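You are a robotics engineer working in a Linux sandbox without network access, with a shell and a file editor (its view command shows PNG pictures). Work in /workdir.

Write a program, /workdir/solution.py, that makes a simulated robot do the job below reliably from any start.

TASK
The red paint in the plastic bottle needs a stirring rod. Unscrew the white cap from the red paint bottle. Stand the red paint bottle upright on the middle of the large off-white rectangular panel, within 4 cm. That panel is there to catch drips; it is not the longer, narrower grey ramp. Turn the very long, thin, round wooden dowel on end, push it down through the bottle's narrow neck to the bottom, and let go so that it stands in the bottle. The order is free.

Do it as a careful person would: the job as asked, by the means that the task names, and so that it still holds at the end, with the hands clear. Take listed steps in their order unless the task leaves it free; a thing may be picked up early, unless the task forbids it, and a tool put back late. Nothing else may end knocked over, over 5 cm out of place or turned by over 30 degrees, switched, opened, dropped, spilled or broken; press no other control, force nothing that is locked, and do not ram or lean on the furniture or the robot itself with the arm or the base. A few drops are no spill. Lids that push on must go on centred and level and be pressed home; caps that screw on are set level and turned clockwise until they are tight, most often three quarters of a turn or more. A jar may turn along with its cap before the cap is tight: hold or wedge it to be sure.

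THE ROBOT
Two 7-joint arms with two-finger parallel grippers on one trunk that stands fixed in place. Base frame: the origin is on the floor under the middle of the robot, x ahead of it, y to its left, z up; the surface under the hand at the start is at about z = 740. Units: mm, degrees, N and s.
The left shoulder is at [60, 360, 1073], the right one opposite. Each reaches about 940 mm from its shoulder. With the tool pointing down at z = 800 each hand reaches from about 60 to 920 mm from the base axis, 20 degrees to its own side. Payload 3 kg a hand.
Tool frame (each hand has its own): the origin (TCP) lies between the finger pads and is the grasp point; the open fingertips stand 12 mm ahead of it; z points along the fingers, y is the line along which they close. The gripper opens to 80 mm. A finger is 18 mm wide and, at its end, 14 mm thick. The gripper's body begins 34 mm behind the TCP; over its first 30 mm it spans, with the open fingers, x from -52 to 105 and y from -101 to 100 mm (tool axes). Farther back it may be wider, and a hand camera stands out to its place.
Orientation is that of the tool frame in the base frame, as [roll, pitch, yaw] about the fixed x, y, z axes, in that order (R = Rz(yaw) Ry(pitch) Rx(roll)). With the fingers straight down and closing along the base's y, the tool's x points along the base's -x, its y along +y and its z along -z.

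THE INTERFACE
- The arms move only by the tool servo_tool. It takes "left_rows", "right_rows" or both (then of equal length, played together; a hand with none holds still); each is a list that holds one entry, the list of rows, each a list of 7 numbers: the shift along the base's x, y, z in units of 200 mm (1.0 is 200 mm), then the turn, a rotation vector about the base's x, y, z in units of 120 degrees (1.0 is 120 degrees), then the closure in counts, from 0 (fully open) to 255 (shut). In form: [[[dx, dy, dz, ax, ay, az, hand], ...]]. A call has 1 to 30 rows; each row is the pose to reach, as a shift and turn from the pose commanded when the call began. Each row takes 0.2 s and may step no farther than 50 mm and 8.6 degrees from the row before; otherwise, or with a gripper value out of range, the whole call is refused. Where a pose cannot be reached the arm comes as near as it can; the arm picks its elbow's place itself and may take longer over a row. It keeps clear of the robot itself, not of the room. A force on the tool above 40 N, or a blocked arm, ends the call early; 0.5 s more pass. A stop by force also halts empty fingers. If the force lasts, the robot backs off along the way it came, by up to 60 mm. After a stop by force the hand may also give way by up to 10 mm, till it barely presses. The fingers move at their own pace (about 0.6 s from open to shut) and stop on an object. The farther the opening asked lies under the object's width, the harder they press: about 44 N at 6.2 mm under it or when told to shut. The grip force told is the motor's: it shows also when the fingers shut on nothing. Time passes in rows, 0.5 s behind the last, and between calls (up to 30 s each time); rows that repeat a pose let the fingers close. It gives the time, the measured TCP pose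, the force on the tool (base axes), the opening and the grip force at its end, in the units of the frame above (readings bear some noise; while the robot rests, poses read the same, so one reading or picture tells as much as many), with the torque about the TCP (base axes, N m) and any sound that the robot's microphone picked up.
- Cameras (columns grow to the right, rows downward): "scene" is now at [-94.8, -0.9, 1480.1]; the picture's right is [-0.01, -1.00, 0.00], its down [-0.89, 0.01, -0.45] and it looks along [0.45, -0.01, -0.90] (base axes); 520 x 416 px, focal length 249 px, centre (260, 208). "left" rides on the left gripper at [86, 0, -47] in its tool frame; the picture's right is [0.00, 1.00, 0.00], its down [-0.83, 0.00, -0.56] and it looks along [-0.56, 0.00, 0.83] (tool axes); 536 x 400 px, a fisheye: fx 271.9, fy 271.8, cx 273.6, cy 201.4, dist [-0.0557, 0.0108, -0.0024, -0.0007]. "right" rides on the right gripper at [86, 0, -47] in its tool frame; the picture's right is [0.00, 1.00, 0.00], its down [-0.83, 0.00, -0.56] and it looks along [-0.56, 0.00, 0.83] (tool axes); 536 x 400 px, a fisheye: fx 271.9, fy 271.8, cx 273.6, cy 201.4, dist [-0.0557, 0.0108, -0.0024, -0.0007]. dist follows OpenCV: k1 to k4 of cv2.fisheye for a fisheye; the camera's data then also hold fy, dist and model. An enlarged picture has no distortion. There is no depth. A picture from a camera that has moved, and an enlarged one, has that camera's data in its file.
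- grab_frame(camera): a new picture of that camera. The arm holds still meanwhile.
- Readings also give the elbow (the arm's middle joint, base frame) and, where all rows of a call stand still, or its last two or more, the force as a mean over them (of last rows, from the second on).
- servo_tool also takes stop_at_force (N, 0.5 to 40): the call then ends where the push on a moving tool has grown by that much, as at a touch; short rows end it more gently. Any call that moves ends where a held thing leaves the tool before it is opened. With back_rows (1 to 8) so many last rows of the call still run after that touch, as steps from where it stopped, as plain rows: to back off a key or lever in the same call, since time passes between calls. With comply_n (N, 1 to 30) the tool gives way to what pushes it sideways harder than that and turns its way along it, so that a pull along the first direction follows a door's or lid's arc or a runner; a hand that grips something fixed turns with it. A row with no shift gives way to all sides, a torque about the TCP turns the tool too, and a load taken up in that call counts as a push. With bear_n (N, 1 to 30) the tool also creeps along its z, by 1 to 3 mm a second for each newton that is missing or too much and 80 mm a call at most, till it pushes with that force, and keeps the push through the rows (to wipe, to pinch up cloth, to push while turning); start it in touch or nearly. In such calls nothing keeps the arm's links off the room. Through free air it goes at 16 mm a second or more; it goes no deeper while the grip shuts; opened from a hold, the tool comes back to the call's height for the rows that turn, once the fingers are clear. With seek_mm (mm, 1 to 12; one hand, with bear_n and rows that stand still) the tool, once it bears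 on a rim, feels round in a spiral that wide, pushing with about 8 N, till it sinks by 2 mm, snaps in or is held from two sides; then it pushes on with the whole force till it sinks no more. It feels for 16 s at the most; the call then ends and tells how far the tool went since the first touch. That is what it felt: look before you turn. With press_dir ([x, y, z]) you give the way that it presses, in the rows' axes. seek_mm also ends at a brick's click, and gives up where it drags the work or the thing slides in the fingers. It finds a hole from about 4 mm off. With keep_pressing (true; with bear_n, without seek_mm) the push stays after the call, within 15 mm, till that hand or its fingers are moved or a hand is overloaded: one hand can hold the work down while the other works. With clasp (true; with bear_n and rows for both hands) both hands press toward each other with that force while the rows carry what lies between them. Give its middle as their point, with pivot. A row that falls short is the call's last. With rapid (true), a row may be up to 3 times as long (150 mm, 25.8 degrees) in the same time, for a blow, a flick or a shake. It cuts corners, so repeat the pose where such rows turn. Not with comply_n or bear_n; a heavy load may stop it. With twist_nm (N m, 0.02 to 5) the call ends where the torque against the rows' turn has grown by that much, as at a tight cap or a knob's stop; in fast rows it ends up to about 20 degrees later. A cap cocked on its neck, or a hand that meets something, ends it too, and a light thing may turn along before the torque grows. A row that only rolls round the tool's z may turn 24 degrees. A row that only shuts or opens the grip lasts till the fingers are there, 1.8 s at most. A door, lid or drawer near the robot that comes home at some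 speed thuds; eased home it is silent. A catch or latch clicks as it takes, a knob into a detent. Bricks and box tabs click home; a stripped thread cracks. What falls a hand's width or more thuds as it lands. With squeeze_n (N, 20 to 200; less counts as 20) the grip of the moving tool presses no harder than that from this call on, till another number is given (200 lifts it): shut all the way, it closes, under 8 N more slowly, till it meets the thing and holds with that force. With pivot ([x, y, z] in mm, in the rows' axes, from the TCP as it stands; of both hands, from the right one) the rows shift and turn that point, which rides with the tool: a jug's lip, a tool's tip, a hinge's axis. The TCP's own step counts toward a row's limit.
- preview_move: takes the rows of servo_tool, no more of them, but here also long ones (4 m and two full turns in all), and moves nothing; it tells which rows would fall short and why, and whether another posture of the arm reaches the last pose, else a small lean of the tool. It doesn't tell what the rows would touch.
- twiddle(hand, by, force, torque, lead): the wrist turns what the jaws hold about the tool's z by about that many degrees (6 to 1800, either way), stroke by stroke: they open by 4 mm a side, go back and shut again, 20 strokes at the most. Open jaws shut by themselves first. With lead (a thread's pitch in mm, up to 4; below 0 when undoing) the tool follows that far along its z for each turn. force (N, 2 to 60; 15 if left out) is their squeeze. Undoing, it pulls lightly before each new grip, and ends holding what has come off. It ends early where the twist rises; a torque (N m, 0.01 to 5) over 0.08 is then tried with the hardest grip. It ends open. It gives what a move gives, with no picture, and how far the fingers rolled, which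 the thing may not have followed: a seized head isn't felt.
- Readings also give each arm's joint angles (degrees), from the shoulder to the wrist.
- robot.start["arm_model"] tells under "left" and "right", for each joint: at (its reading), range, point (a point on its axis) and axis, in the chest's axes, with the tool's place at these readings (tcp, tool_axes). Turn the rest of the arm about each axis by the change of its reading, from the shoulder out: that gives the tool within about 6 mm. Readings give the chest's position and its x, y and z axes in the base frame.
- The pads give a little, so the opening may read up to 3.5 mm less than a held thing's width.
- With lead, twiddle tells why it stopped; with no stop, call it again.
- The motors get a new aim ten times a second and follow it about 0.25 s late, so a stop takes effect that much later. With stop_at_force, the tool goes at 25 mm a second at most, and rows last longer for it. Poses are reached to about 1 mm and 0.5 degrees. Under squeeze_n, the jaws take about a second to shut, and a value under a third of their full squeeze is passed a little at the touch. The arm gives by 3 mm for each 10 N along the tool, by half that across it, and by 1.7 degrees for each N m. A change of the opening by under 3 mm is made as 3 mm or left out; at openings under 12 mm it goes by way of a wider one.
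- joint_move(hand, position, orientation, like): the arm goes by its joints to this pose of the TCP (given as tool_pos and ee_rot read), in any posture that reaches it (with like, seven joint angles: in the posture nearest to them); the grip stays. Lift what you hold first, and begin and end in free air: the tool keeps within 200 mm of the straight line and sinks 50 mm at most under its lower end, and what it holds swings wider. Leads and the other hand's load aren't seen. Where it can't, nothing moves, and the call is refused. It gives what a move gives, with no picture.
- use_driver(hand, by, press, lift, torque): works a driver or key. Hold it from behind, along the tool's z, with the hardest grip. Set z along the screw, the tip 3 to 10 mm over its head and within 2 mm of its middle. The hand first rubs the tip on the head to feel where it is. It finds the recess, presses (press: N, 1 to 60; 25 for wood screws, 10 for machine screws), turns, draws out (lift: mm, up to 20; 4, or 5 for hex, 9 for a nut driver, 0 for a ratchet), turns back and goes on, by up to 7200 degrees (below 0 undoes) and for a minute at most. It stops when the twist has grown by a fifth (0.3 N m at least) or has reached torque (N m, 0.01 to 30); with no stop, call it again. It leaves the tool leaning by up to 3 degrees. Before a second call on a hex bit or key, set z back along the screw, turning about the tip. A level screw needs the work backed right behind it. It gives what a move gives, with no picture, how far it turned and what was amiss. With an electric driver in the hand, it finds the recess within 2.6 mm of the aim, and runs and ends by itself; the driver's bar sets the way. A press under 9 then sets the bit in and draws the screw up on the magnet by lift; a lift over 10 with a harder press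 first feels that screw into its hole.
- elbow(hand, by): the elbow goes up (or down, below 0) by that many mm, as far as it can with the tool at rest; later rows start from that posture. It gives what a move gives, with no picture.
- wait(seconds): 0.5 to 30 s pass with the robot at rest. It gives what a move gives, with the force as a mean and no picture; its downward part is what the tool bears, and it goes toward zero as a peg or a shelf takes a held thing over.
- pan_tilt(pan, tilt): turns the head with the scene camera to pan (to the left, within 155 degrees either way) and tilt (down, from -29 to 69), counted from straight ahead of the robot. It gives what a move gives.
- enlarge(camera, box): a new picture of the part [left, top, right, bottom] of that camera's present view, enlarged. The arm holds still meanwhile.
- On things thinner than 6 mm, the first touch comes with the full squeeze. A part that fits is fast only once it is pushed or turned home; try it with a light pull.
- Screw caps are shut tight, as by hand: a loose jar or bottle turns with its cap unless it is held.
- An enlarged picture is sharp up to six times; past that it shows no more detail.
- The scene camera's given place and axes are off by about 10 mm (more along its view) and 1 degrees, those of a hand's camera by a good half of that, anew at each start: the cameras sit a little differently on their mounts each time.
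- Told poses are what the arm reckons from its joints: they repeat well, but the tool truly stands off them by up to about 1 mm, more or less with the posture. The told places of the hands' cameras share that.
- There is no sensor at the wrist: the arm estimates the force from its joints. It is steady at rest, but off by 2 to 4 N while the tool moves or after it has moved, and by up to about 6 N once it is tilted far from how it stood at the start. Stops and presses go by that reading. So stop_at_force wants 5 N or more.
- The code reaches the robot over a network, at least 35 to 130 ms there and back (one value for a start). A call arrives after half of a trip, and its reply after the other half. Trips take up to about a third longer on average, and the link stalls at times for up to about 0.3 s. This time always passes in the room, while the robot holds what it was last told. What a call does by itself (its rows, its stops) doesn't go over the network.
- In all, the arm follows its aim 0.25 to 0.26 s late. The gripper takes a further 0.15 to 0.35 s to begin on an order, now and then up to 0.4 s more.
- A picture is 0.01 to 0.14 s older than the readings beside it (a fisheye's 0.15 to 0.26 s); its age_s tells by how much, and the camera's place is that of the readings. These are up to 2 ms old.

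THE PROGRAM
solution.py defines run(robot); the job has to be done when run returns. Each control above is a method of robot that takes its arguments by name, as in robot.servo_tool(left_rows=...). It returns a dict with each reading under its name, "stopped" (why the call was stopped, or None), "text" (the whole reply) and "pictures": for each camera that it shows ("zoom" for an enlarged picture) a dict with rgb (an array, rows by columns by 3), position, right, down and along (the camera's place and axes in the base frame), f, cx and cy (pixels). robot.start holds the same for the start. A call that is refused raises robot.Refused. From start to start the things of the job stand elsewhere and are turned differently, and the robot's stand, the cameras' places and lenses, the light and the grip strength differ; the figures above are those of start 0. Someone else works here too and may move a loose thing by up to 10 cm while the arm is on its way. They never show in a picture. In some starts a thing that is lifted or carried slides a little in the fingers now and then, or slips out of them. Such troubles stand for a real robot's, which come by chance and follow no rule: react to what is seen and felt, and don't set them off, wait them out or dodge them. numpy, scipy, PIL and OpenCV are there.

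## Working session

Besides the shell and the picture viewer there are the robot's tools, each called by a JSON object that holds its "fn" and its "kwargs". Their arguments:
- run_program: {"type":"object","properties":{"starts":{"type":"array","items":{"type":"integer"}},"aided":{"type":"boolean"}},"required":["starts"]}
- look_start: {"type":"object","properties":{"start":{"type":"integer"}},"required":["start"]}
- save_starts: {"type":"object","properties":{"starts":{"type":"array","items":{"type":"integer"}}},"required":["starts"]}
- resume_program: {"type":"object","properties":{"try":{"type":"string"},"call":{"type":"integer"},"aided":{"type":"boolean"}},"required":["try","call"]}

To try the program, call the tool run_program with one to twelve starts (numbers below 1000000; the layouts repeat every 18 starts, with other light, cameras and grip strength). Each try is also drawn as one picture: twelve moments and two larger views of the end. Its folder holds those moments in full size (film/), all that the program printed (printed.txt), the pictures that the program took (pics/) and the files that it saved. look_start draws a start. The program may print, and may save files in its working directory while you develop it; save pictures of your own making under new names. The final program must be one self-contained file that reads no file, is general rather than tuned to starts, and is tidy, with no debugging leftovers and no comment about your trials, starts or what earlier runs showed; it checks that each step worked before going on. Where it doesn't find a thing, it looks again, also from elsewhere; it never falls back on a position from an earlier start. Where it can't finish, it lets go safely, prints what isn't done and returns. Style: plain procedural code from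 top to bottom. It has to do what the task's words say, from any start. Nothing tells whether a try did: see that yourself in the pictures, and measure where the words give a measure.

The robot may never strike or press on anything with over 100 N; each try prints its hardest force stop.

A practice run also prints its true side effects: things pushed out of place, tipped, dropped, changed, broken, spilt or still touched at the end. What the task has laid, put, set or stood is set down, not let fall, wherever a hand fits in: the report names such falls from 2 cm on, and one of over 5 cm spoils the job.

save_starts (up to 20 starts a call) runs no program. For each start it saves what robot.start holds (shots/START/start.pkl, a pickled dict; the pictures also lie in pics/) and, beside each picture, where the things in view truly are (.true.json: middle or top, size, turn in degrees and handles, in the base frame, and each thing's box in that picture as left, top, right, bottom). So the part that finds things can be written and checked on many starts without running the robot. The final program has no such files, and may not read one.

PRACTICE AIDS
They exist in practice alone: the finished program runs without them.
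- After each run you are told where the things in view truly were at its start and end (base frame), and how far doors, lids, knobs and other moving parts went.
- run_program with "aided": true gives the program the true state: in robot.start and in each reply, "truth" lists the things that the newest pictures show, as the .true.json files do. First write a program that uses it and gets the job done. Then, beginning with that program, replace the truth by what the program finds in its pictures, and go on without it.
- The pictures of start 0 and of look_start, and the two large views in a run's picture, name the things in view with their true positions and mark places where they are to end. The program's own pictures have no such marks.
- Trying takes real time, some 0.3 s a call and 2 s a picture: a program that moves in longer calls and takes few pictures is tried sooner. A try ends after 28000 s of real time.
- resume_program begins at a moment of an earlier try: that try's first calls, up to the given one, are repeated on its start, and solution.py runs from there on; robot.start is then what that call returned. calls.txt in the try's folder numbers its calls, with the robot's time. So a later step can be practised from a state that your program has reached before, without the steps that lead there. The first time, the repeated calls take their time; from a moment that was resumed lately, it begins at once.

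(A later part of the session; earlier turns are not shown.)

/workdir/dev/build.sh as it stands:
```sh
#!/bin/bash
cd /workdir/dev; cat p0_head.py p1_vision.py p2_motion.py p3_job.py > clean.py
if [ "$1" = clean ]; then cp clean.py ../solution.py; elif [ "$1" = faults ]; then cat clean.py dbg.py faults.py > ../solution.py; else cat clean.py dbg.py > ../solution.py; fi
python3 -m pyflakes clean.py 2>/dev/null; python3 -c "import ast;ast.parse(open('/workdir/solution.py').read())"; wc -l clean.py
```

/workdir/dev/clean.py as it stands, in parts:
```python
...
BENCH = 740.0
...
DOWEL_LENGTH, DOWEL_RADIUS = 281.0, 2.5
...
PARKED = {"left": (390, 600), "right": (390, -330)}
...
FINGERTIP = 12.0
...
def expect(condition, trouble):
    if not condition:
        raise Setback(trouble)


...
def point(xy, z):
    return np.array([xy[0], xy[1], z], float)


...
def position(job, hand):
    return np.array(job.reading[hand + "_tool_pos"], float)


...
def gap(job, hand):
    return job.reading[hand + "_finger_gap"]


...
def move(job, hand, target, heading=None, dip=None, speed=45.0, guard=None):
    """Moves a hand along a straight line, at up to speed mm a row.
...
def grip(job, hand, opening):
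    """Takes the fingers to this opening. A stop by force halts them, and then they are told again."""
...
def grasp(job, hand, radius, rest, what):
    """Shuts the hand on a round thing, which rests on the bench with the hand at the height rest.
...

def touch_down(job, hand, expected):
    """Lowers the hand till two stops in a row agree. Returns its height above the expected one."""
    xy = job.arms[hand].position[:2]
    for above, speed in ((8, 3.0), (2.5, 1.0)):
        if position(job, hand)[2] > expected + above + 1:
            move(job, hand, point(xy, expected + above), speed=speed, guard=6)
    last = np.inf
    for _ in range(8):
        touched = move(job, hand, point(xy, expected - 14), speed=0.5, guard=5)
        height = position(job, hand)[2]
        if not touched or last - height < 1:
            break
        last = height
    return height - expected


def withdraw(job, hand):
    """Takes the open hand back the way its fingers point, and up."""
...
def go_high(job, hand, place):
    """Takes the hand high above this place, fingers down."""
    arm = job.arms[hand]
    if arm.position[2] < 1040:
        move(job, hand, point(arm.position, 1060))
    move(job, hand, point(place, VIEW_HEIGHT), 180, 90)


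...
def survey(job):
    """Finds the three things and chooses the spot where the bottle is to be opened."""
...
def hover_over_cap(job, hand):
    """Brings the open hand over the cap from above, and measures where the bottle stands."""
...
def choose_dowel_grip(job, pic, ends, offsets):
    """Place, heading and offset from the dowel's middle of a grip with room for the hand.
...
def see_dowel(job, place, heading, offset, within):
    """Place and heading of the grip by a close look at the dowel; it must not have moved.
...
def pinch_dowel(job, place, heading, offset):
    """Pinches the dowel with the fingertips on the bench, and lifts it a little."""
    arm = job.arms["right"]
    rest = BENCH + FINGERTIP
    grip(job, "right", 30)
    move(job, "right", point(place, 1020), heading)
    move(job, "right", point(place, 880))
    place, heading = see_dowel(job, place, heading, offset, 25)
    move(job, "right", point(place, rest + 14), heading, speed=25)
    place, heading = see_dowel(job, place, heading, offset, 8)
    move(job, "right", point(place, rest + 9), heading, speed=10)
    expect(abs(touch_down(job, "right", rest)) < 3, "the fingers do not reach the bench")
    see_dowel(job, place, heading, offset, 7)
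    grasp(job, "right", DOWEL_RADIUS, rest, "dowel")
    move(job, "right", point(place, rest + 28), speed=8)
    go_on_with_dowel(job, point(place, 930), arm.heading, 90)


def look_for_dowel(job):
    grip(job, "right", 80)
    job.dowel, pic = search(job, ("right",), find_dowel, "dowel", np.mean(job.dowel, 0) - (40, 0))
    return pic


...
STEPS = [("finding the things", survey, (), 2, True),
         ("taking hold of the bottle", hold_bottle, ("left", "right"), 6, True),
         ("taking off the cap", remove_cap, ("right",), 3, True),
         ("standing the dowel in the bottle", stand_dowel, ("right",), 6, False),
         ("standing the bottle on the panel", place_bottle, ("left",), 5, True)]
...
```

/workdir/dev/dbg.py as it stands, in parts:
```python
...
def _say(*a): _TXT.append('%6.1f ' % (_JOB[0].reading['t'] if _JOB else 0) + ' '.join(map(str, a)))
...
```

```bash
cd /workdir; mkdir -p dev/v1 && cp dev/p[0-3]_*.py dev/v1/ && python3 - <<'E'
p='dev/p2_motion.py'; s=open(p).read()
a='''def touch_down(job, hand, expected):
    """Lowers the hand till two stops in a row agree. Returns its height above the expected one."""
'''
b='''def touch_down(job, hand, expected, lowest=-14.0):
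    """Lowers the hand till two stops in a row agree. Returns its height, which counts from the expected one.

    It goes no lower than lowest, counted in the same way."""
'''
assert a in s; s=s.replace(a,b)
a='point(xy, expected - 14)'; assert a in s; s=s.replace(a,'point(xy, expected + lowest)')
open(p,'w').write(s)
p='dev/p3_job.py'; s=open(p).read()
a='"""Pinches the dowel with the fingertips on the bench, and lifts it a little."""'
assert a in s; s=s.replace(a,'"""Pinches the dowel with the fingertips just clear of the bench, and lifts it a little."""')
a='''expect(abs(touch_down(job, "right", rest)) < 3, "the fingers do not reach the bench")'''
assert a in s; s=s.replace(a,'''expect(touch_down(job, "right", rest, lowest=0.8) < 3, "the fingers do not get down to the dowel")''')
open(p,'w').write(s)
E
cat > dev/exp_pinch.py <<'E'

# ======== development only: repeated pinches ========
def _exp(job):
    survey(job); go_high(job, 'left', PARKED['left'])
    hover_over_cap(job, 'right'); withdraw(job, 'right')
    pic = look_for_dowel(job)
    place, heading, offset = choose_dowel_grip(job, pic, job.dowel, np.arange(20.0, 105.0, 5.0))
    rest = BENCH + FINGERTIP
    grip(job, "right", 30)
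    move(job, "right", point(place, 1020), heading); move(job, "right", point(place, 880))
    place, heading = see_dowel(job, place, heading, offset, 120)
    for i in range(40):
        move(job, "right", point(place, rest + 14), heading, speed=25)
        if i % 8 == 0: place, heading = see_dowel(job, place, heading, offset, 30)
        move(job, "right", point(place, rest + 9), heading, speed=10)
        n0 = sum('passed its limit' in l for l in _TXT)
        t = touch_down(job, 'right', rest, lowest=0.8)
        touched = int(bool(job.reading['stopped']))
        n1 = sum('passed its limit' in l for l in _TXT)
        try: grasp(job, 'right', DOWEL_RADIUS, rest, 'dowel'); ok = 1
        except Setback: ok = 0
        n2 = sum('passed its limit' in l for l in _TXT)
        z2 = position(job, 'right')[2] - rest; g = gap(job, 'right')
        grip(job, 'right', 30)
        _say('EXP', i, '%.1f %.1f %.1f' % (t, z2, g), ok, touched, n1 - n0, n2 - n1, sum('passed its limit' in l for l in _TXT) - n2)
        expect(ok, 'missed')
STEPS[:] = [('exp', _exp, ('right',), 2, True)]
E
dev/build.sh clean; cp dev/clean.py dev/final_v2.py; cat dev/clean.py dev/dbg.py dev/exp_pinch.py > solution.py
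```

```text
1030 clean.py
```

{"fn": "run_program", "kwargs": {"starts": [17,113,116,134,136,311], "aided": true}}

```text
start 17: the program ran to its end; ended at 349 s after 292 calls; force stops 0; side effects: none; picture: runs/029_start17/film.png
truly, at the start (base frame, mm): red paint bottle middle [582.0, 156.0, 806.0], turned -97.0 degrees; spare floor panel middle [410.0, 251.0, 744.0], turned -82.0 degrees; wooden dowel middle [450.0, -172.0, 742.0], turned -30.0 degrees; lid middle [582.0, 156.0, 862.0], turned -97.0 degrees; paint brush middle [764.0, 341.0, 745.0], turned 5.0 degrees
truly, at the end (base frame, mm): red paint bottle middle [582.0, 156.0, 806.0], turned -97.0 degrees; spare floor panel middle [410.0, 251.0, 744.0], turned -82.0 degrees; wooden dowel middle [450.0, -172.0, 742.0], turned -34.0 degrees; spare wheel middle [670.0, -195.0, 751.0], turned -90.0 degrees; green battery middle [680.0, -300.0, 750.0], turned -86.0 degrees; truck front wheels middle [462.0, -515.0, 783.0], turned to -0.0 degrees (shut 0.0, open 360.0); near cab door middle [375.0, -495.0, 899.0], turned to 0.0 degrees (shut 0.0, open 80.0); model timber middle [735.0, -88.0, 747.0], turned -85.0 degrees; model timber middle [750.0, -110.0, 747.0], turned -86.0 degrees; model pallet middle [775.0, -205.0, 745.0], turned -99.0 degrees; model truck middle [462.0, -707.0, 885.0], turned -90.0 degrees; model skip middle [680.0, 55.0, 763.0], turned 0.0 degrees; model timber middle [760.0, -25.0, 747.0], turned -104.0 degrees; model pallet middle [795.0, -325.0, 745.0], turned -69.0 degrees; lid middle [582.0, 156.0, 862.0], turned -97.0 degrees
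truly, parts that move: near cab door turns from 0 (shut) to 80 (open) degrees: 0 at the start, 0 to 0 on the way, 0 at the end; far cab door turns from 0 (shut) to 80 (open) degrees: 0 at the start, 0 to 0 on the way, 0 at the end; truck front wheels turns from 0 (shut) to 360 (open) degrees: -0 at the start, -0 to -0 on the way, -0 at the end
348 The open bottle stands on the panel with the dowel in it.

start 113: the program ran to its end; ended at 350 s after 293 calls; force stops 0; side effects: none; picture: runs/029_start113/film.png
truly, at the start (base frame, mm): red paint bottle middle [412.0, 50.0, 806.0], turned 3.0 degrees; spare floor panel middle [476.0, 311.0, 744.0], turned 21.0 degrees; wooden dowel middle [450.0, -222.0, 742.0], turned -30.0 degrees; spare wheel middle [670.0, -245.0, 751.0], turned -90.0 degrees; far cab door middle [549.0, -545.0, 899.0], turned to 0.0 degrees (shut 0.0, open 80.0); green battery middle [680.0, -350.0, 750.0], turned -86.0 degrees; model timber middle [735.0, -138.0, 747.0], turned -85.0 degrees; model timber middle [750.0, -160.0, 747.0], turned -86.0 degrees; lid middle [412.0, 50.0, 862.0], turned 3.0 degrees; model pallet middle [775.0, -255.0, 745.0], turned -99.0 degrees; near cab door middle [375.0, -545.0, 899.0], turned to 0.0 degrees (shut 0.0, open 80.0); model timber middle [760.0, -75.0, 747.0], turned -104.0 degrees; model skip middle [680.0, 5.0, 763.0], turned 0.0 degrees
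truly, at the end (base frame, mm): red paint bottle middle [412.0, 50.0, 806.0], turned 3.0 degrees; spare floor panel middle [476.0, 311.0, 744.0], turned 21.0 degrees; wooden dowel middle [452.0, -224.0, 742.0], turned -32.0 degrees; spare wheel middle [670.0, -245.0, 751.0], turned -90.0 degrees; green battery middle [680.0, -350.0, 750.0], turned -86.0 degrees; truck front wheels middle [462.0, -565.0, 783.0], turned to -0.0 degrees (shut 0.0, open 360.0); near cab door middle [375.0, -545.0, 899.0], turned to 0.0 degrees (shut 0.0, open 80.0); model timber middle [735.0, -138.0, 747.0], turned -85.0 degrees; lid middle [412.0, 50.0, 862.0], turned 3.0 degrees; model timber middle [750.0, -160.0, 747.0], turned -86.0 degrees; model pallet middle [775.0, -255.0, 745.0], turned -99.0 degrees; model truck middle [462.0, -757.0, 885.0], turned -90.0 degrees; model skip middle [680.0, 5.0, 763.0], turned 0.0 degrees; model pallet middle [795.0, -375.0, 745.0], turned -69.0 degrees; model timber middle [760.0, -75.0, 747.0], turned -104.0 degrees
truly, parts that move: far cab door turns from 0 (shut) to 80 (open) degrees: 0 at the start, 0 to 0 on the way, 0 at the end; near cab door turns from 0 (shut) to 80 (open) degrees: 0 at the start, 0 to 0 on the way, 0 at the end; truck front wheels turns from 0 (shut) to 360 (open) degrees: -0 at the start, -0 to -0 on the way, -0 at the end
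350 The open bottle stands on the panel with the dowel in it.

start 116: the program ran to its end; ended at 353 s after 289 calls; force stops 0; side effects: none; picture: runs/029_start116/film.png
truly, at the start (base frame, mm): red paint bottle middle [564.0, -103.0, 806.0], turned 85.0 degrees; spare floor panel middle [414.0, 382.0, 744.0], turned -178.0 degrees; wooden dowel middle [450.0, -272.0, 742.0], turned -30.0 degrees; lid middle [564.0, -103.0, 862.0], turned 85.0 degrees; spare wheel middle [670.0, -295.0, 751.0], turned -90.0 degrees; model timber middle [735.0, -188.0, 747.0], turned -85.0 degrees; model skip middle [680.0, -45.0, 763.0], turned 0.0 degrees; model timber middle [750.0, -210.0, 747.0], turned -86.0 degrees; far cab door middle [549.0, -595.0, 899.0], turned to 0.0 degrees (shut 0.0, open 80.0); green battery middle [680.0, -400.0, 750.0], turned -86.0 degrees; model timber middle [760.0, -125.0, 747.0], turned -104.0 degrees; model pallet middle [775.0, -305.0, 745.0], turned -99.0 degrees
truly, at the end (base frame, mm): red paint bottle middle [564.0, -103.0, 806.0], turned 85.0 degrees; spare floor panel middle [414.0, 382.0, 744.0], turned -178.0 degrees; wooden dowel middle [444.0, -269.0, 742.0], turned -27.0 degrees; stray screw middle [641.0, -231.0, 742.0], turned 20.0 degrees; spare wheel middle [670.0, -295.0, 751.0], turned -90.0 degrees; green battery middle [680.0, -400.0, 750.0], turned -86.0 degrees; lid middle [564.0, -103.0, 862.0], turned 85.0 degrees; truck front wheels middle [462.0, -615.0, 783.0], turned to -0.0 degrees (shut 0.0, open 360.0); near cab door middle [375.0, -595.0, 899.0], turned to 0.0 degrees (shut 0.0, open 80.0); model timber middle [735.0, -188.0, 747.0], turned -85.0 degrees; model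 timber middle [750.0, -210.0, 747.0], turned -86.0 degrees; model pallet middle [775.0, -305.0, 745.0], turned -99.0 degrees; model truck middle [462.0, -807.0, 885.0], turned -90.0 degrees; model skip middle [680.0, -45.0, 763.0], turned 0.0 degrees; model timber middle [760.0, -125.0, 747.0], turned -104.0 degrees; model pallet middle [795.0, -425.0, 745.0], turned -69.0 degrees
truly, parts that move: far cab door turns from 0 (shut) to 80 (open) degrees: 0 at the start, 0 to 0 on the way, 0 at the end; near cab door turns from 0 (shut) to 80 (open) degrees: 0 at the start, 0 to 0 on the way, 0 at the end; truck front wheels turns from 0 (shut) to 360 (open) degrees: -0 at the start, -0 to -0 on the way, -0 at the end
353 The open bottle stands on the panel with the dowel in it.

start 134: the program ran to its end; ended at 368 s after 290 calls; force stops 3, the hardest at 40 N; side effects: none; picture: runs/029_start134/film.png
truly, at the start (base frame, mm): red paint bottle middle [564.0, -103.0, 806.0], turned 85.0 degrees; spare floor panel middle [414.0, 382.0, 744.0], turned -178.0 degrees; wooden dowel middle [450.0, -272.0, 742.0], turned -30.0 degrees; lid middle [564.0, -103.0, 862.0], turned 85.0 degrees; far cab door middle [549.0, -595.0, 899.0], turned to 0.0 degrees (shut 0.0, open 80.0); near cab door middle [375.0, -595.0, 899.0], turned to 0.0 degrees (shut 0.0, open 80.0); spare wheel middle [670.0, -295.0, 751.0], turned -90.0 degrees; green battery middle [680.0, -400.0, 750.0], turned -86.0 degrees; model truck middle [462.0, -807.0, 885.0], turned -90.0 degrees; truck front wheels middle [462.0, -615.0, 783.0], turned to -0.0 degrees (shut 0.0, open 360.0); model pallet middle [775.0, -305.0, 745.0], turned -99.0 degrees; model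 timber middle [735.0, -188.0, 747.0], turned -85.0 degrees
truly, at the end (base frame, mm): red paint bottle middle [564.0, -103.0, 806.0], turned 85.0 degrees; spare floor panel middle [414.0, 382.0, 744.0], turned -178.0 degrees; wooden dowel middle [442.0, -266.0, 742.0], turned -28.0 degrees; spare wheel middle [670.0, -295.0, 751.0], turned -90.0 degrees; green battery middle [680.0, -400.0, 750.0], turned -86.0 degrees; lid middle [564.0, -103.0, 862.0], turned 85.0 degrees; truck front wheels middle [462.0, -615.0, 783.0], turned to -0.0 degrees (shut 0.0, open 360.0); near cab door middle [375.0, -595.0, 899.0], turned to 0.0 degrees (shut 0.0, open 80.0); model timber middle [735.0, -188.0, 747.0], turned -85.0 degrees; model timber middle [750.0, -210.0, 747.0], turned -86.0 degrees; model pallet middle [775.0, -305.0, 745.0], turned -99.0 degrees; model truck middle [462.0, -807.0, 885.0], turned -90.0 degrees; model skip middle [680.0, -45.0, 763.0], turned 0.0 degrees; model timber middle [760.0, -125.0, 747.0], turned -104.0 degrees; model pallet middle [795.0, -425.0, 745.0], turned -69.0 degrees
truly, parts that move: far cab door turns from 0 (shut) to 80 (open) degrees: 0 at the start, 0 to 0 on the way, 0 at the end; near cab door turns from 0 (shut) to 80 (open) degrees: 0 at the start, 0 to 0 on the way, 0 at the end; truck front wheels turns from 0 (shut) to 360 (open) degrees: -0 at the start, -0 to -0 on the way, -0 at the end
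368 The open bottle stands on the panel with the dowel in it.

start 136: the program ran to its end; ended at 369 s after 303 calls; force stops 0; side effects: none; picture: runs/029_start136/film.png
truly, at the start (base frame, mm): red paint bottle middle [534.0, 103.0, 806.0], turned 145.0 degrees; spare floor panel middle [465.0, 285.0, 744.0], turned -127.0 degrees; wooden dowel middle [450.0, -222.0, 742.0], turned -30.0 degrees; lid middle [534.0, 103.0, 862.0], turned 145.0 degrees; paint brush middle [764.0, 291.0, 745.0], turned 5.0 degrees; paint stirrer middle [791.0, 334.0, 744.0], turned -10.0 degrees; model skip middle [680.0, 5.0, 763.0], turned 0.0 degrees; model timber middle [735.0, -138.0, 747.0], turned -85.0 degrees; model timber middle [750.0, -160.0, 747.0], turned -86.0 degrees; model timber middle [760.0, -75.0, 747.0], turned -104.0 degrees; spare wheel middle [670.0, -245.0, 751.0], turned -90.0 degrees; yellow duster middle [773.0, 156.0, 740.0], its own corners [[673.0, 260.0, 741.0], [667.0, 62.0, 741.0], [866.0, 56.0, 742.0], [872.0, 253.0, 741.0]], 100% lying open; mixing cup middle [870.0, 430.0, 770.0], turned -90.0 degrees; cup of nuts middle [805.0, 15.0, 770.0], turned -90.0 degrees; paint pot middle [895.0, 340.0, 763.0], turned -90.0 degrees
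truly, at the end (base frame, mm): red paint bottle middle [534.0, 103.0, 806.0], turned 145.0 degrees; spare floor panel middle [465.0, 285.0, 744.0], turned -127.0 degrees; wooden dowel middle [445.0, -219.0, 742.0], turned -28.0 degrees; stray screw middle [641.0, -181.0, 742.0], turned 20.0 degrees; spare wheel middle [670.0, -245.0, 751.0], turned -90.0 degrees; green battery middle [680.0, -350.0, 750.0], turned -86.0 degrees; truck front wheels middle [462.0, -565.0, 783.0], turned to -0.0 degrees (shut 0.0, open 360.0); near cab door middle [375.0, -545.0, 899.0], turned to 0.0 degrees (shut 0.0, open 80.0); model timber middle [735.0, -138.0, 747.0], turned -85.0 degrees; far cab door middle [549.0, -545.0, 899.0], turned to 0.0 degrees (shut 0.0, open 80.0); model timber middle [750.0, -160.0, 747.0], turned -86.0 degrees; model pallet middle [775.0, -255.0, 745.0], turned -99.0 degrees; model truck middle [462.0, -757.0, 885.0], turned -90.0 degrees; model skip middle [680.0, 5.0, 763.0], turned 0.0 degrees; model timber middle [760.0, -75.0, 747.0], turned -104.0 degrees; model pallet middle [795.0, -375.0, 745.0], turned -69.0 degrees
truly, parts that move: near cab door turns from 0 (shut) to 80 (open) degrees: 0 at the start, 0 to 0 on the way, 0 at the end; far cab door turns from 0 (shut) to 80 (open) degrees: 0 at the start, 0 to 0 on the way, 0 at the end; truck front wheels turns from 0 (shut) to 360 (open) degrees: -0 at the start, -0 to -0 on the way, -0 at the end
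369 The open bottle stands on the panel with the dowel in it.

start 311: the program ran to its end; ended at 357 s after 288 calls; force stops 0; side effects: none; picture: runs/029_start311/film.png
truly, at the start (base frame, mm): red paint bottle middle [412.0, 50.0, 806.0], turned 3.0 degrees; spare floor panel middle [476.0, 311.0, 744.0], turned 21.0 degrees; wooden dowel middle [450.0, -222.0, 742.0], turned -30.0 degrees; lid middle [412.0, 50.0, 862.0], turned 3.0 degrees; spare wheel middle [670.0, -245.0, 751.0], turned -90.0 degrees; model timber middle [735.0, -138.0, 747.0], turned -85.0 degrees; model timber middle [750.0, -160.0, 747.0], turned -86.0 degrees; model skip middle [680.0, 5.0, 763.0], turned 0.0 degrees; green battery middle [680.0, -350.0, 750.0], turned -86.0 degrees; model timber middle [760.0, -75.0, 747.0], turned -104.0 degrees; model pallet middle [775.0, -255.0, 745.0], turned -99.0 degrees; paint brush middle [764.0, 291.0, 745.0], turned 5.0 degrees; far cab door middle [549.0, -545.0, 899.0], turned to 0.0 degrees (shut 0.0, open 80.0)
truly, at the end (base frame, mm): red paint bottle middle [412.0, 50.0, 806.0], turned 3.0 degrees; spare floor panel middle [476.0, 311.0, 744.0], turned 21.0 degrees; wooden dowel middle [450.0, -222.0, 742.0], turned -32.0 degrees; spare wheel middle [670.0, -245.0, 751.0], turned -90.0 degrees; green battery middle [680.0, -350.0, 750.0], turned -86.0 degrees; truck front wheels middle [462.0, -565.0, 783.0], turned to -0.0 degrees (shut 0.0, open 360.0); near cab door middle [375.0, -545.0, 899.0], turned to 0.0 degrees (shut 0.0, open 80.0); lid middle [412.0, 50.0, 862.0], turned 3.0 degrees; model timber middle [735.0, -138.0, 747.0], turned -85.0 degrees; far cab door middle [549.0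, -545.0, 899.0], turned to 0.0 degrees (shut 0.0, open 80.0); model timber middle [750.0, -160.0, 747.0], turned -86.0 degrees; model pallet middle [775.0, -255.0, 745.0], turned -99.0 degrees; model truck middle [462.0, -757.0, 885.0], turned -90.0 degrees; model skip middle [680.0, 5.0, 763.0], turned 0.0 degrees; model timber middle [760.0, -75.0, 747.0], turned -104.0 degrees; model pallet middle [795.0, -375.0, 745.0], turned -69.0 degrees
truly, parts that move: far cab door turns from 0 (shut) to 80 (open) degrees: 0 at the start, 0 to 0 on the way, 0 at the end; near cab door turns from 0 (shut) to 80 (open) degrees: 0 at the start, 0 to 0 on the way, 0 at the end; truck front wheels turns from 0 (shut) to 360 (open) degrees: -0 at the start, -0 to -0 on the way, -0 at the end
357 The open bottle stands on the panel with the dowel in it.
```

```bash
cd /workdir; cp dev/final_v2.py solution.py; for f in runs/029_*/trace.txt; do grep EXP $f | awk -v f=$f '{n++; t+=$4; if($4>mx)mx=$4; if(mn==""||$4<mn)mn=$4; if($5>m2)m2=$5; ok+=$7; tc+=$8; a+=$9; b+=$10; c+=$11} END{print f,n,"z mean",t/n,mn,mx,"max after grasp",m2,"ok",ok,"touched",tc,"40N stops",a,b,c}'; done
```

```text
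runs/029_start113/trace.txt 40 z mean 0.975 0.3 1.6 max after grasp 1.6 ok 40 touched 0 40N stops 0 0 0
runs/029_start116/trace.txt 40 z mean 0.95 0.3 1.5 max after grasp 1.5 ok 40 touched 0 40N stops 0 0 0
runs/029_start134/trace.txt 40 z mean 0.89 0.5 1.6 max after grasp 1.1 ok 40 touched 1 40N stops 0 3 0
runs/029_start136/trace.txt 40 z mean 1.1375 0.6 1.9 max after grasp 1.5 ok 40 touched 0 40N stops 0 0 0
runs/029_start17/trace.txt 40 z mean 0.88 0.4 1.6 max after grasp 1.4 ok 40 touched 0 40N stops 0 0 0
runs/029_start311/trace.txt 40 z mean 0.7525 0.3 1.5 max after grasp 1.3 ok 40 touched 0 40N stops 0 0 0
```

```bash
cd /workdir; grep -B2 -A2 "passed its limit" runs/029_start134/trace.txt | cut -c1-170; grep -h EXP runs/028_start134/trace.txt | awk '{printf "%s ", $7}'; echo; for s in 17 9 113 116 136; do grep -h EXP runs/028_start$s/trace.txt | awk -v s=$s '{t+=$7;n++} END{print s, t/n}'; done
```

```text
 320.7   r [417.0, -313.3, 753.3] F[0.7, 0.0, 0.4] gap 29.7 G0.0 q -2 20 3 158 -28 1 -33  
 320.7 touch_down (, right, 752.00) -> 1.30 < _exp
 321.8   r [416.9, -313.3, 753.5] F[1.5, 0.9, 0.1] gap 17.8 G3.5 q -2 20 3 158 -28 2 -34 stopped in row 1 (right hand): the force on the tool passed its limit at 40 N (th
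 323.0   r [416.9, -313.2, 752.7] F[0.2, 0.0, 0.2] gap 3.7 G43.1 q -2 20 3 158 -28 2 -34  
 324.4   r [416.8, -313.2, 752.8] F[1.7, 0.1, -1.7] gap 29.7 G0.1 q -2 20 3 158 -28 2 -33  
--
 329.9   r [416.6, -312.9, 752.7] F[-0.2, -0.8, -0.6] gap 29.7 G0.1 q -2 20 2 158 -28 1 -33  
 329.9 touch_down (, right, 752.00) -> 0.70 < _exp
 331.0   r [416.5, -312.9, 752.7] F[0.4, -0.6, -1.3] gap 4.0 G1.6 q -1 20 2 158 -28 1 -33 stopped in row 1 (right hand): the force on the tool passed its limit at 40 N (t
 332.0   r [416.5, -312.8, 752.8] F[0.3, -0.6, -1.3] gap 3.7 G42.6 q -1 20 2 158 -28 1 -33  
 333.2   r [416.5, -312.8, 752.8] F[0.2, -0.6, -1.3] gap 29.7 G0.0 q -1 20 2 158 -28 1 -33  
--
 364.6   r [417.8, -312.7, 752.9] F[1.8, 1.8, 0.7] gap 29.7 G0.0 q -2 20 3 158 -28 2 -33  
 364.6 touch_down (, right, 752.00) -> 0.90 < _exp
 365.5   r [417.9, -312.8, 752.5] F[0.1, 1.1, -1.2] gap 3.7 G43.5 q -2 20 2 158 -28 2 -33 stopped in row 1 (right hand): the force on the tool passed its limit at 40 N (t
 366.7   r [417.9, -312.8, 752.5] F[0.2, 1.2, -1.0] gap 3.7 G43.0 q -2 20 2 158 -28 2 -33  
 367.9   r [417.9, -312.8, 752.5] F[0.1, 1.2, -1.1] gap 29.7 G0.1 q -2 20 2 158 -28 2 -33  
0.7 0.6 0.6 0.6 0.7 0.9 0.9 0.6 0.9 0.6 0.7 0.7 0.7 0.7 0.8 0.6 0.8 0.5 0.6 0.7 0.6 0.6 0.6 0.9 0.8 0.6 0.7 0.6 1.0 0.7 0.6 0.8 0.8 1.0 0.8 0.8 0.8 0.6 0.6 0.6 0.9 0.8 0.7 0.9 
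17 0.438636
9 0.403846
113 0.306818
116 0.3175
136 0.375
```

```bash
cd /workdir; sed -i 's/lowest=0.8) < 3/lowest=1.0) < 3/' dev/p3_job.py; dev/build.sh clean; cp dev/clean.py dev/final_v2.py; diff dev/final_v1.py solution.py; awk 'length>120' solution.py | wc -l; md5sum solution.py
```

```text
1030 clean.py
470,471c470,473
< def touch_down(job, hand, expected):
<     """Lowers the hand till two stops in a row agree. Returns its height above the expected one."""
---
> def touch_down(job, hand, expected, lowest=-14.0):
>     """Lowers the hand till two stops in a row agree. Returns its height, which counts from the expected one.
> 
>     It goes no lower than lowest, counted in the same way."""
478c480
<         touched = move(job, hand, point(xy, expected - 14), speed=0.5, guard=5)
---
>         touched = move(job, hand, point(xy, expected + lowest), speed=0.5, guard=5)
825c827
<     """Pinches the dowel with the fingertips on the bench, and lifts it a little."""
---
>     """Pinches the dowel with the fingertips just clear of the bench, and lifts it a little."""
835c837
<     expect(abs(touch_down(job, "right", rest)) < 3, "the fingers do not reach the bench")
---
>     expect(touch_down(job, "right", rest, lowest=1.0) < 3, "the fingers do not get down to the dowel")
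0
6b33ada6ffab842e3f7b87dcb2a1de60  solution.py
```

{"fn": "run_program", "kwargs": {"starts": [400,401,402,403,404,405,406,407,408,409,410,411]}}

```text
start 400: the program ran to its end; ended at 235 s after 147 calls; force stops 0; side effects: none; picture: runs/030_start400/film.png
truly, at the start (base frame, mm): red paint bottle middle [567.0, -95.0, 806.0], turned 23.0 degrees; spare floor panel middle [435.0, 119.0, 744.0], turned -74.0 degrees; wooden dowel middle [450.0, -272.0, 742.0], turned -30.0 degrees; far cab door middle [549.0, -595.0, 899.0], turned to 0.0 degrees (shut 0.0, open 80.0); lid middle [567.0, -95.0, 862.0], turned 23.0 degrees; near cab door middle [375.0, -595.0, 899.0], turned to 0.0 degrees (shut 0.0, open 80.0); model truck middle [462.0, -807.0, 885.0], turned -90.0 degrees; green battery middle [680.0, -400.0, 750.0], turned -86.0 degrees; spare wheel middle [670.0, -295.0, 751.0], turned -90.0 degrees; truck front wheels middle [462.0, -615.0, 783.0], turned to -0.0 degrees (shut 0.0, open 360.0); model skip middle [680.0, -45.0, 763.0], turned 0.0 degrees
truly, at the end (base frame, mm): red paint bottle middle [436.0, 100.0, 814.0], turned 22.0 degrees; spare floor panel middle [435.0, 119.0, 744.0], turned -74.0 degrees; wooden dowel middle [436.0, 107.0, 892.0], turned -177.0 degrees; lid middle [406.0, -197.0, 754.0], turned -93.0 degrees; stray screw middle [632.0, -107.0, 742.0], turned -106.0 degrees; spare wheel middle [670.0, -295.0, 751.0], turned -90.0 degrees; model skip middle [680.0, -45.0, 763.0], turned 0.0 degrees; model timber middle [735.0, -188.0, 747.0], turned -85.0 degrees; model timber middle [750.0, -210.0, 747.0], turned -86.0 degrees; model timber middle [760.0, -125.0, 747.0], turned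 -104.0 degrees; green battery middle [680.0, -400.0, 750.0], turned -86.0 degrees
truly, parts that move: far cab door turns from 0 (shut) to 80 (open) degrees: 0 at the start, 0 to 0 on the way, 0 at the end; near cab door turns from 0 (shut) to 80 (open) degrees: 0 at the start, 0 to 0 on the way, 0 at the end; truck front wheels turns from 0 (shut) to 360 (open) degrees: -0 at the start, -0 to -0 on the way, -0 at the end
The open bottle stands on the panel with the dowel in it.

start 401: the program ran to its end; ended at 255 s after 159 calls; force stops 0; side effects: none; picture: runs/030_start401/film.png
truly, at the start (base frame, mm): red paint bottle middle [412.0, 50.0, 806.0], turned 3.0 degrees; spare floor panel middle [476.0, 311.0, 744.0], turned 21.0 degrees; wooden dowel middle [450.0, -222.0, 742.0], turned -30.0 degrees; lid middle [412.0, 50.0, 862.0], turned 3.0 degrees; spare wheel middle [670.0, -245.0, 751.0], turned -90.0 degrees; model timber middle [750.0, -160.0, 747.0], turned -86.0 degrees; model timber middle [735.0, -138.0, 747.0], turned -85.0 degrees; far cab door middle [549.0, -545.0, 899.0], turned to 0.0 degrees (shut 0.0, open 80.0); model pallet middle [775.0, -255.0, 745.0], turned -99.0 degrees; green battery middle [680.0, -350.0, 750.0], turned -86.0 degrees
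truly, at the end (base frame, mm): red paint bottle middle [483.0, 313.0, 814.0], turned 2.0 degrees; spare floor panel middle [476.0, 311.0, 744.0], turned 21.0 degrees; wooden dowel middle [476.0, 314.0, 892.0], turned 176.0 degrees; lid middle [459.0, -69.0, 754.0], turned -109.0 degrees; model skip middle [680.0, 5.0, 763.0], turned 0.0 degrees; spare wheel middle [670.0, -245.0, 751.0], turned -90.0 degrees; model timber middle [735.0, -138.0, 747.0], turned -85.0 degrees; model timber middle [760.0, -75.0, 747.0], turned -104.0 degrees
truly, parts that move: far cab door turns from 0 (shut) to 80 (open) degrees: 0 at the start, 0 to 0 on the way, 0 at the end; near cab door turns from 0 (shut) to 80 (open) degrees: 0 at the start, 0 to 0 on the way, 0 at the end; truck front wheels turns from 0 (shut) to 360 (open) degrees: -0 at the start, -0 to -0 on the way, -0 at the end
The open bottle stands on the panel with the dowel in it.

start 402: the program ran to its end; ended at 299 s after 194 calls; force stops 0; side effects: none; picture: runs/030_start402/film.png
truly, at the start (base frame, mm): red paint bottle middle [568.0, 34.0, 806.0], turned -50.0 degrees; spare floor panel middle [455.0, 440.0, 744.0], turned 146.0 degrees; wooden dowel middle [450.0, -272.0, 742.0], turned -30.0 degrees; lid middle [568.0, 34.0, 862.0], turned -50.0 degrees; model skip middle [680.0, -45.0, 763.0], turned 0.0 degrees; spare wheel middle [670.0, -295.0, 751.0], turned -90.0 degrees; model timber middle [735.0, -188.0, 747.0], turned -85.0 degrees; model timber middle [750.0, -210.0, 747.0], turned -86.0 degrees; model timber middle [760.0, -125.0, 747.0], turned -104.0 degrees; model pallet middle [775.0, -305.0, 745.0], turned -99.0 degrees; cup of nuts middle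 [805.0, -35.0, 770.0], turned -90.0 degrees; green battery middle [680.0, -400.0, 750.0], turned -86.0 degrees; blue model drum middle [895.0, -200.0, 771.0], turned -90.0 degrees
truly, at the end (base frame, mm): red paint bottle middle [464.0, 444.0, 814.0], turned -48.0 degrees; spare floor panel middle [455.0, 440.0, 744.0], turned 146.0 degrees; wooden dowel middle [422.0, -338.0, 742.0], turned -30.0 degrees; near cab door middle [375.0, -595.0, 899.0], turned to 0.0 degrees (shut 0.0, open 80.0); truck front wheels middle [462.0, -615.0, 783.0], turned to -0.0 degrees (shut 0.0, open 360.0); model truck middle [462.0, -807.0, 885.0], turned -90.0 degrees; green battery middle [680.0, -400.0, 750.0], turned -86.0 degrees; spare wheel middle [670.0, -295.0, 751.0], turned -90.0 degrees; yellow wire end middle [652.0, -551.0, 741.0], turned -85.0 degrees; lid middle [459.0, -70.0, 754.0], turned -164.0 degrees; stray screw middle [713.0, -503.0, 742.0], turned -149.0 degrees; stray screw middle [738.0, -478.0, 742.0], turned 55.0 degrees; model pallet middle [775.0, -305.0, 745.0], turned -99.0 degrees; model timber middle [735.0, -188.0, 747.0], turned -85.0 degrees; model timber middle [750.0, -210.0, 747.0], turned -86.0 degrees; model pallet middle [795.0, -425.0, 745.0], turned -69.0 degrees
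truly, parts that move: near cab door turns from 0 (shut) to 80 (open) degrees: 0 at the start, 0 to 0 on the way, 0 at the end; far cab door turns from 0 (shut) to 80 (open) degrees: 0 at the start, 0 to 0 on the way, 0 at the end; truck front wheels turns from 0 (shut) to 360 (open) degrees: -0 at the start, -0 to -0 on the way, -0 at the end
Setback: the dowel is not where it was.
Setback: the dowel is not where it was.
Setback: the dowel is not where it was.
Setback: the dowel is not where it was.
Setback: the dowel is not where it was.
Setback: the dowel is not where it was.
Not done: standing the dowel in the bottle.

start 403: the program ran to its end; ended at 262 s after 157 calls; force stops 0; side effects: none; picture: runs/030_start403/film.png
truly, at the start (base frame, mm): red paint bottle middle [454.0, 20.0, 806.0], turned -114.0 degrees; spare floor panel middle [496.0, 521.0, 744.0], turned -42.0 degrees; wooden dowel middle [500.0, -172.0, 742.0], turned -30.0 degrees; lid middle [454.0, 20.0, 862.0], turned -114.0 degrees; spare wheel middle [720.0, -195.0, 751.0], turned -90.0 degrees; model skip middle [730.0, 55.0, 763.0], turned 0.0 degrees
truly, at the end (base frame, mm): red paint bottle middle [503.0, 522.0, 814.0], turned -110.0 degrees; spare floor panel middle [496.0, 521.0, 744.0], turned -42.0 degrees; wooden dowel middle [503.0, 515.0, 892.0], turned -176.0 degrees; lid middle [477.0, -70.0, 754.0], turned 130.0 degrees; model skip middle [730.0, 55.0, 763.0], turned 0.0 degrees; spare wheel middle [720.0, -195.0, 751.0], turned -90.0 degrees; model timber middle [785.0, -88.0, 747.0], turned -85.0 degrees
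truly, parts that move: near cab door turns from 0 (shut) to 80 (open) degrees: 0 at the start, 0 to 0 on the way, 0 at the end; truck front wheels turns from 0 (shut) to 360 (open) degrees: -0 at the start, -0 to -0 on the way, -0 at the end; far cab door turns from 0 (shut) to 80 (open) degrees: 0 at the start, 0 to 0 on the way, 0 at the end
The open bottle stands on the panel with the dowel in it.

start 404: the program ran to its end; ended at 276 s after 172 calls; force stops 0; side effects: none; picture: runs/030_start404/film.png
truly, at the start (base frame, mm): red paint bottle middle [564.0, -103.0, 806.0], turned 85.0 degrees; spare floor panel middle [414.0, 382.0, 744.0], turned -178.0 degrees; wooden dowel middle [450.0, -272.0, 742.0], turned -30.0 degrees; lid middle [564.0, -103.0, 862.0], turned 85.0 degrees; model skip middle [680.0, -45.0, 763.0], turned 0.0 degrees; yellow duster middle [773.0, 106.0, 740.0], its own corners [[673.0, 210.0, 741.0], [667.0, 12.0, 741.0], [866.0, 6.0, 742.0], [872.0, 203.0, 741.0]], 100% lying open
truly, at the end (base frame, mm): red paint bottle middle [403.0, 376.0, 814.0], turned 82.0 degrees; spare floor panel middle [414.0, 382.0, 744.0], turned -178.0 degrees; wooden dowel middle [409.0, 375.0, 892.0], turned 176.0 degrees; lid middle [460.0, -72.0, 754.0], turned -31.0 degrees; model skip middle [680.0, -45.0, 763.0], turned 0.0 degrees; model timber middle [735.0, -188.0, 747.0], turned -85.0 degrees; model timber middle [760.0, -125.0, 747.0], turned -104.0 degrees
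truly, parts that move: near cab door turns from 0 (shut) to 80 (open) degrees: 0 at the start, 0 to 0 on the way, 0 at the end; far cab door turns from 0 (shut) to 80 (open) degrees: 0 at the start, 0 to 0 on the way, 0 at the end; truck front wheels turns from 0 (shut) to 360 (open) degrees: -0 at the start, -0 to -0 on the way, -0 at the end
Setback: the right hand lost what it held.
The open bottle stands on the panel with the dowel in it.

start 405: the program ran to its end; ended at 338 s after 207 calls; force stops 0; side effects: none; picture: runs/030_start405/film.png
truly, at the start (base frame, mm): red paint bottle middle [415.0, 277.0, 806.0], turned -8.0 degrees; spare floor panel middle [456.0, 525.0, 744.0], turned 139.0 degrees; wooden dowel middle [450.0, -222.0, 742.0], turned -30.0 degrees; lid middle [415.0, 277.0, 862.0], turned -8.0 degrees
truly, at the end (base frame, mm): red paint bottle middle [452.0, 533.0, 814.0], turned -9.0 degrees; spare floor panel middle [456.0, 525.0, 744.0], turned 139.0 degrees; wooden dowel middle [452.0, 526.0, 892.0], turned 179.0 degrees; lid middle [410.0, -67.0, 754.0], turned -123.0 degrees; model skip middle [680.0, 5.0, 763.0], turned 0.0 degrees; spare wheel middle [670.0, -245.0, 751.0], turned -90.0 degrees; model timber middle [735.0, -138.0, 747.0], turned -85.0 degrees; model timber middle [760.0, -75.0, 747.0], turned -104.0 degrees; model timber middle [750.0, -160.0, 747.0], turned -86.0 degrees
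truly, parts that move: near cab door turns from 0 (shut) to 80 (open) degrees: 0 at the start, 0 to 0 on the way, 0 at the end; far cab door turns from 0 (shut) to 80 (open) degrees: 0 at the start, 0 to 0 on the way, 0 at the end; truck front wheels turns from 0 (shut) to 360 (open) degrees: -0 at the start, -0 to -0 on the way, -0 at the end; drill switch turns from 0 (shut) to 24 (open) degrees: -0 at the start, -0 to -0 on the way, -0 at the end
Setback: the dowel's lower end is not to be seen.
The open bottle stands on the panel with the dowel in it.

start 406: the program ran to its end; ended at 244 s after 153 calls; force stops 0; side effects: none; picture: runs/030_start406/film.png
truly, at the start (base frame, mm): red paint bottle middle [534.0, 103.0, 806.0], turned 145.0 degrees; spare floor panel middle [465.0, 285.0, 744.0], turned -127.0 degrees; wooden dowel middle [450.0, -222.0, 742.0], turned -30.0 degrees; lid middle [534.0, 103.0, 862.0], turned 145.0 degrees; spare wheel middle [670.0, -245.0, 751.0], turned -90.0 degrees; far cab door middle [549.0, -545.0, 899.0], turned to 0.0 degrees (shut 0.0, open 80.0); green battery middle [680.0, -350.0, 750.0], turned -86.0 degrees; model timber middle [735.0, -138.0, 747.0], turned -85.0 degrees; model timber middle [750.0, -160.0, 747.0], turned -86.0 degrees; model pallet middle [775.0, -255.0, 745.0], turned -99.0 degrees; model skip middle [680.0, 5.0, 763.0], turned 0.0 degrees; model timber middle [760.0, -75.0, 747.0], turned -104.0 degrees; paint brush middle [764.0, 291.0, 745.0], turned 5.0 degrees; paint stirrer middle [791.0, 334.0, 744.0], turned -10.0 degrees; near cab door middle [375.0, -545.0, 899.0], turned to 0.0 degrees (shut 0.0, open 80.0)
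truly, at the end (base frame, mm): red paint bottle middle [464.0, 284.0, 814.0], turned 145.0 degrees; spare floor panel middle [465.0, 285.0, 744.0], turned -127.0 degrees; wooden dowel middle [465.0, 290.0, 892.0], turned 178.0 degrees; lid middle [460.0, -73.0, 754.0], turned 28.0 degrees; model skip middle [680.0, 5.0, 763.0], turned 0.0 degrees; spare wheel middle [670.0, -245.0, 751.0], turned -90.0 degrees; model timber middle [735.0, -138.0, 747.0], turned -85.0 degrees; model timber middle [760.0, -75.0, 747.0], turned -104.0 degrees; model timber middle [750.0, -160.0, 747.0], turned -86.0 degrees
truly, parts that move: far cab door turns from 0 (shut) to 80 (open) degrees: 0 at the start, 0 to 0 on the way, 0 at the end; near cab door turns from 0 (shut) to 80 (open) degrees: 0 at the start, 0 to 0 on the way, 0 at the end; truck front wheels turns from 0 (shut) to 360 (open) degrees: -0 at the start, -0 to -0 on the way, -0 at the end
The open bottle stands on the panel with the dowel in it.

start 407: the program ran to its end; ended at 264 s after 166 calls; force stops 0; side effects: none; picture: runs/030_start407/film.png
truly, at the start (base frame, mm): red paint bottle middle [578.0, 136.0, 806.0], turned 126.0 degrees; spare floor panel middle [509.0, 434.0, 744.0], turned 58.0 degrees; wooden dowel middle [500.0, -222.0, 742.0], turned -30.0 degrees; lid middle [578.0, 136.0, 862.0], turned 126.0 degrees; model skip middle [730.0, 5.0, 763.0], turned 0.0 degrees; model timber middle [785.0, -138.0, 747.0], turned -85.0 degrees; spare wheel middle [720.0, -245.0, 751.0], turned -90.0 degrees; model timber middle [810.0, -75.0, 747.0], turned -104.0 degrees; model timber middle [800.0, -160.0, 747.0], turned -86.0 degrees
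truly, at the end (base frame, mm): red paint bottle middle [515.0, 431.0, 814.0], turned 135.0 degrees; spare floor panel middle [509.0, 434.0, 744.0], turned 58.0 degrees; wooden dowel middle [515.0, 438.0, 892.0], turned -173.0 degrees; lid middle [481.0, -67.0, 754.0], turned 16.0 degrees; model skip middle [730.0, 5.0, 763.0], turned 0.0 degrees; spare wheel middle [720.0, -245.0, 751.0], turned -90.0 degrees
truly, parts that move: near cab door turns from 0 (shut) to 80 (open) degrees: 0 at the start, 0 to 0 on the way, 0 at the end; far cab door turns from 0 (shut) to 80 (open) degrees: 0 at the start, 0 to 0 on the way, 0 at the end; truck front wheels turns from 0 (shut) to 360 (open) degrees: -0 at the start, -0 to -0 on the way, -0 at the end; drill switch turns from 0 (shut) to 24 (open) degrees: -0 at the start, -0 to -0 on the way, -0 at the end
The open bottle stands on the panel with the dowel in it.

start 408: the program ran to its end; ended at 249 s after 153 calls; force stops 0; side effects: none; picture: runs/030_start408/film.png
truly, at the start (base frame, mm): red paint bottle middle [547.0, 92.0, 806.0], turned -95.0 degrees; spare floor panel middle [531.0, 474.0, 744.0], turned -3.0 degrees; wooden dowel middle [500.0, -272.0, 742.0], turned -30.0 degrees; lid middle [547.0, 92.0, 862.0], turned -95.0 degrees; model skip middle [730.0, -45.0, 763.0], turned 0.0 degrees; spare wheel middle [720.0, -295.0, 751.0], turned -90.0 degrees; model timber middle [785.0, -188.0, 747.0], turned -85.0 degrees; model timber middle [800.0, -210.0, 747.0], turned -86.0 degrees; model timber middle [810.0, -125.0, 747.0], turned -104.0 degrees
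truly, at the end (base frame, mm): red paint bottle middle [530.0, 475.0, 814.0], turned -99.0 degrees; spare floor panel middle [531.0, 474.0, 744.0], turned -3.0 degrees; wooden dowel middle [529.0, 482.0, 892.0], turned -179.0 degrees; lid middle [468.0, -74.0, 754.0], turned 147.0 degrees; model skip middle [730.0, -45.0, 763.0], turned 0.0 degrees
truly, parts that move: near cab door turns from 0 (shut) to 80 (open) degrees: 0 at the start, 0 to 0 on the way, 0 at the end; far cab door turns from 0 (shut) to 80 (open) degrees: 0 at the start, 0 to 0 on the way, 0 at the end; truck front wheels turns from 0 (shut) to 360 (open) degrees: -0 at the start, -0 to -0 on the way, -0 at the end; drill switch turns from 0 (shut) to 24 (open) degrees: -0 at the start, -0 to -0 on the way, -0 at the end
The open bottle stands on the panel with the dowel in it.

start 409: the program ran to its end; ended at 292 s after 182 calls; force stops 0; side effects: none; picture: runs/030_start409/film.png
truly, at the start (base frame, mm): red paint bottle middle [512.0, 330.0, 806.0], turned -118.0 degrees; spare floor panel middle [479.0, 492.0, 744.0], turned -139.0 degrees; wooden dowel middle [500.0, -172.0, 742.0], turned -30.0 degrees; lid middle [512.0, 330.0, 862.0], turned -118.0 degrees; model skip middle [730.0, 55.0, 763.0], turned 0.0 degrees
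truly, at the end (base frame, mm): red paint bottle middle [473.0, 489.0, 814.0], turned -116.0 degrees; spare floor panel middle [479.0, 492.0, 744.0], turned -139.0 degrees; wooden dowel middle [467.0, 489.0, 892.0], turned -180.0 degrees; lid middle [476.0, -64.0, 754.0], turned 127.0 degrees; model skip middle [730.0, 55.0, 763.0], turned 0.0 degrees; spare wheel middle [720.0, -195.0, 751.0], turned -90.0 degrees; model timber middle [785.0, -88.0, 747.0], turned -85.0 degrees
truly, parts that move: near cab door turns from 0 (shut) to 80 (open) degrees: 0 at the start, 0 to 0 on the way, 0 at the end; far cab door turns from 0 (shut) to 80 (open) degrees: 0 at the start, 0 to 0 on the way, 0 at the end; truck front wheels turns from 0 (shut) to 360 (open) degrees: -0 at the start, -0 to -0 on the way, -0 at the end
The open bottle stands on the panel with the dowel in it.

start 410: the program ran to its end; ended at 273 s after 173 calls; force stops 0; side effects: none; picture: runs/030_start410/film.png
truly, at the start (base frame, mm): red paint bottle middle [540.0, 173.0, 806.0], turned 45.0 degrees; spare floor panel middle [508.0, 571.0, 744.0], turned 123.0 degrees; wooden dowel middle [450.0, -172.0, 742.0], turned -30.0 degrees; lid middle [540.0, 173.0, 862.0], turned 45.0 degrees; model skip middle [680.0, 55.0, 763.0], turned 0.0 degrees; model timber middle [735.0, -88.0, 747.0], turned -85.0 degrees; model timber middle [760.0, -25.0, 747.0], turned -104.0 degrees; model timber middle [750.0, -110.0, 747.0], turned -86.0 degrees; spare wheel middle [670.0, -195.0, 751.0], turned -90.0 degrees; cup of nuts middle [805.0, 65.0, 770.0], turned -90.0 degrees; model pallet middle [775.0, -205.0, 745.0], turned -99.0 degrees
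truly, at the end (base frame, mm): red paint bottle middle [515.0, 566.0, 814.0], turned 47.0 degrees; spare floor panel middle [508.0, 571.0, 744.0], turned 123.0 degrees; wooden dowel middle [519.0, 571.0, 892.0], turned -179.0 degrees; lid middle [440.0, -65.0, 754.0], turned -68.0 degrees; model skip middle [680.0, 55.0, 763.0], turned 0.0 degrees; spare wheel middle [670.0, -195.0, 751.0], turned -90.0 degrees; model timber middle [735.0, -88.0, 747.0], turned -85.0 degrees; model timber middle [750.0, -110.0, 747.0], turned -86.0 degrees; model timber middle [760.0, -25.0, 747.0], turned -104.0 degrees
truly, parts that move: near cab door turns from 0 (shut) to 80 (open) degrees: 0 at the start, 0 to 0 on the way, 0 at the end; far cab door turns from 0 (shut) to 80 (open) degrees: 0 at the start, 0 to 0 on the way, 0 at the end; truck front wheels turns from 0 (shut) to 360 (open) degrees: -0 at the start, -0 to -0 on the way, -0 at the end; drill switch turns from 0 (shut) to 24 (open) degrees: -0 at the start, -0 to -0 on the way, -0 at the end
The open bottle stands on the panel with the dowel in it.

start 411: the program ran to its end; ended at 265 s after 168 calls; force stops 0; side effects: none; picture: runs/030_start411/film.png
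truly, at the start (base frame, mm): red paint bottle middle [630.0, -131.0, 806.0], turned 89.0 degrees; spare floor panel middle [464.0, 434.0, 744.0], turned -109.0 degrees; wooden dowel middle [500.0, -272.0, 742.0], turned -30.0 degrees; lid middle [630.0, -131.0, 862.0], turned 89.0 degrees; near cab door middle [425.0, -595.0, 899.0], turned to 0.0 degrees (shut 0.0, open 80.0); far cab door middle [599.0, -595.0, 899.0], turned to 0.0 degrees (shut 0.0, open 80.0); spare wheel middle [720.0, -295.0, 751.0], turned -90.0 degrees
truly, at the end (base frame, mm): red paint bottle middle [457.0, 440.0, 814.0], turned 89.0 degrees; spare floor panel middle [464.0, 434.0, 744.0], turned -110.0 degrees; wooden dowel middle [463.0, 440.0, 892.0], turned -171.0 degrees; lid middle [474.0, -68.0, 754.0], turned -27.0 degrees; model skip middle [730.0, -45.0, 763.0], turned 0.0 degrees
truly, parts that move: near cab door turns from 0 (shut) to 80 (open) degrees: 0 at the start, 0 to 0 on the way, 0 at the end; far cab door turns from 0 (shut) to 80 (open) degrees: 0 at the start, 0 to 0 on the way, 0 at the end; truck front wheels turns from 0 (shut) to 360 (open) degrees: -0 at the start, -0 to -0 on the way, -0 at the end
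The open bottle stands on the panel with the dowel in it.
```

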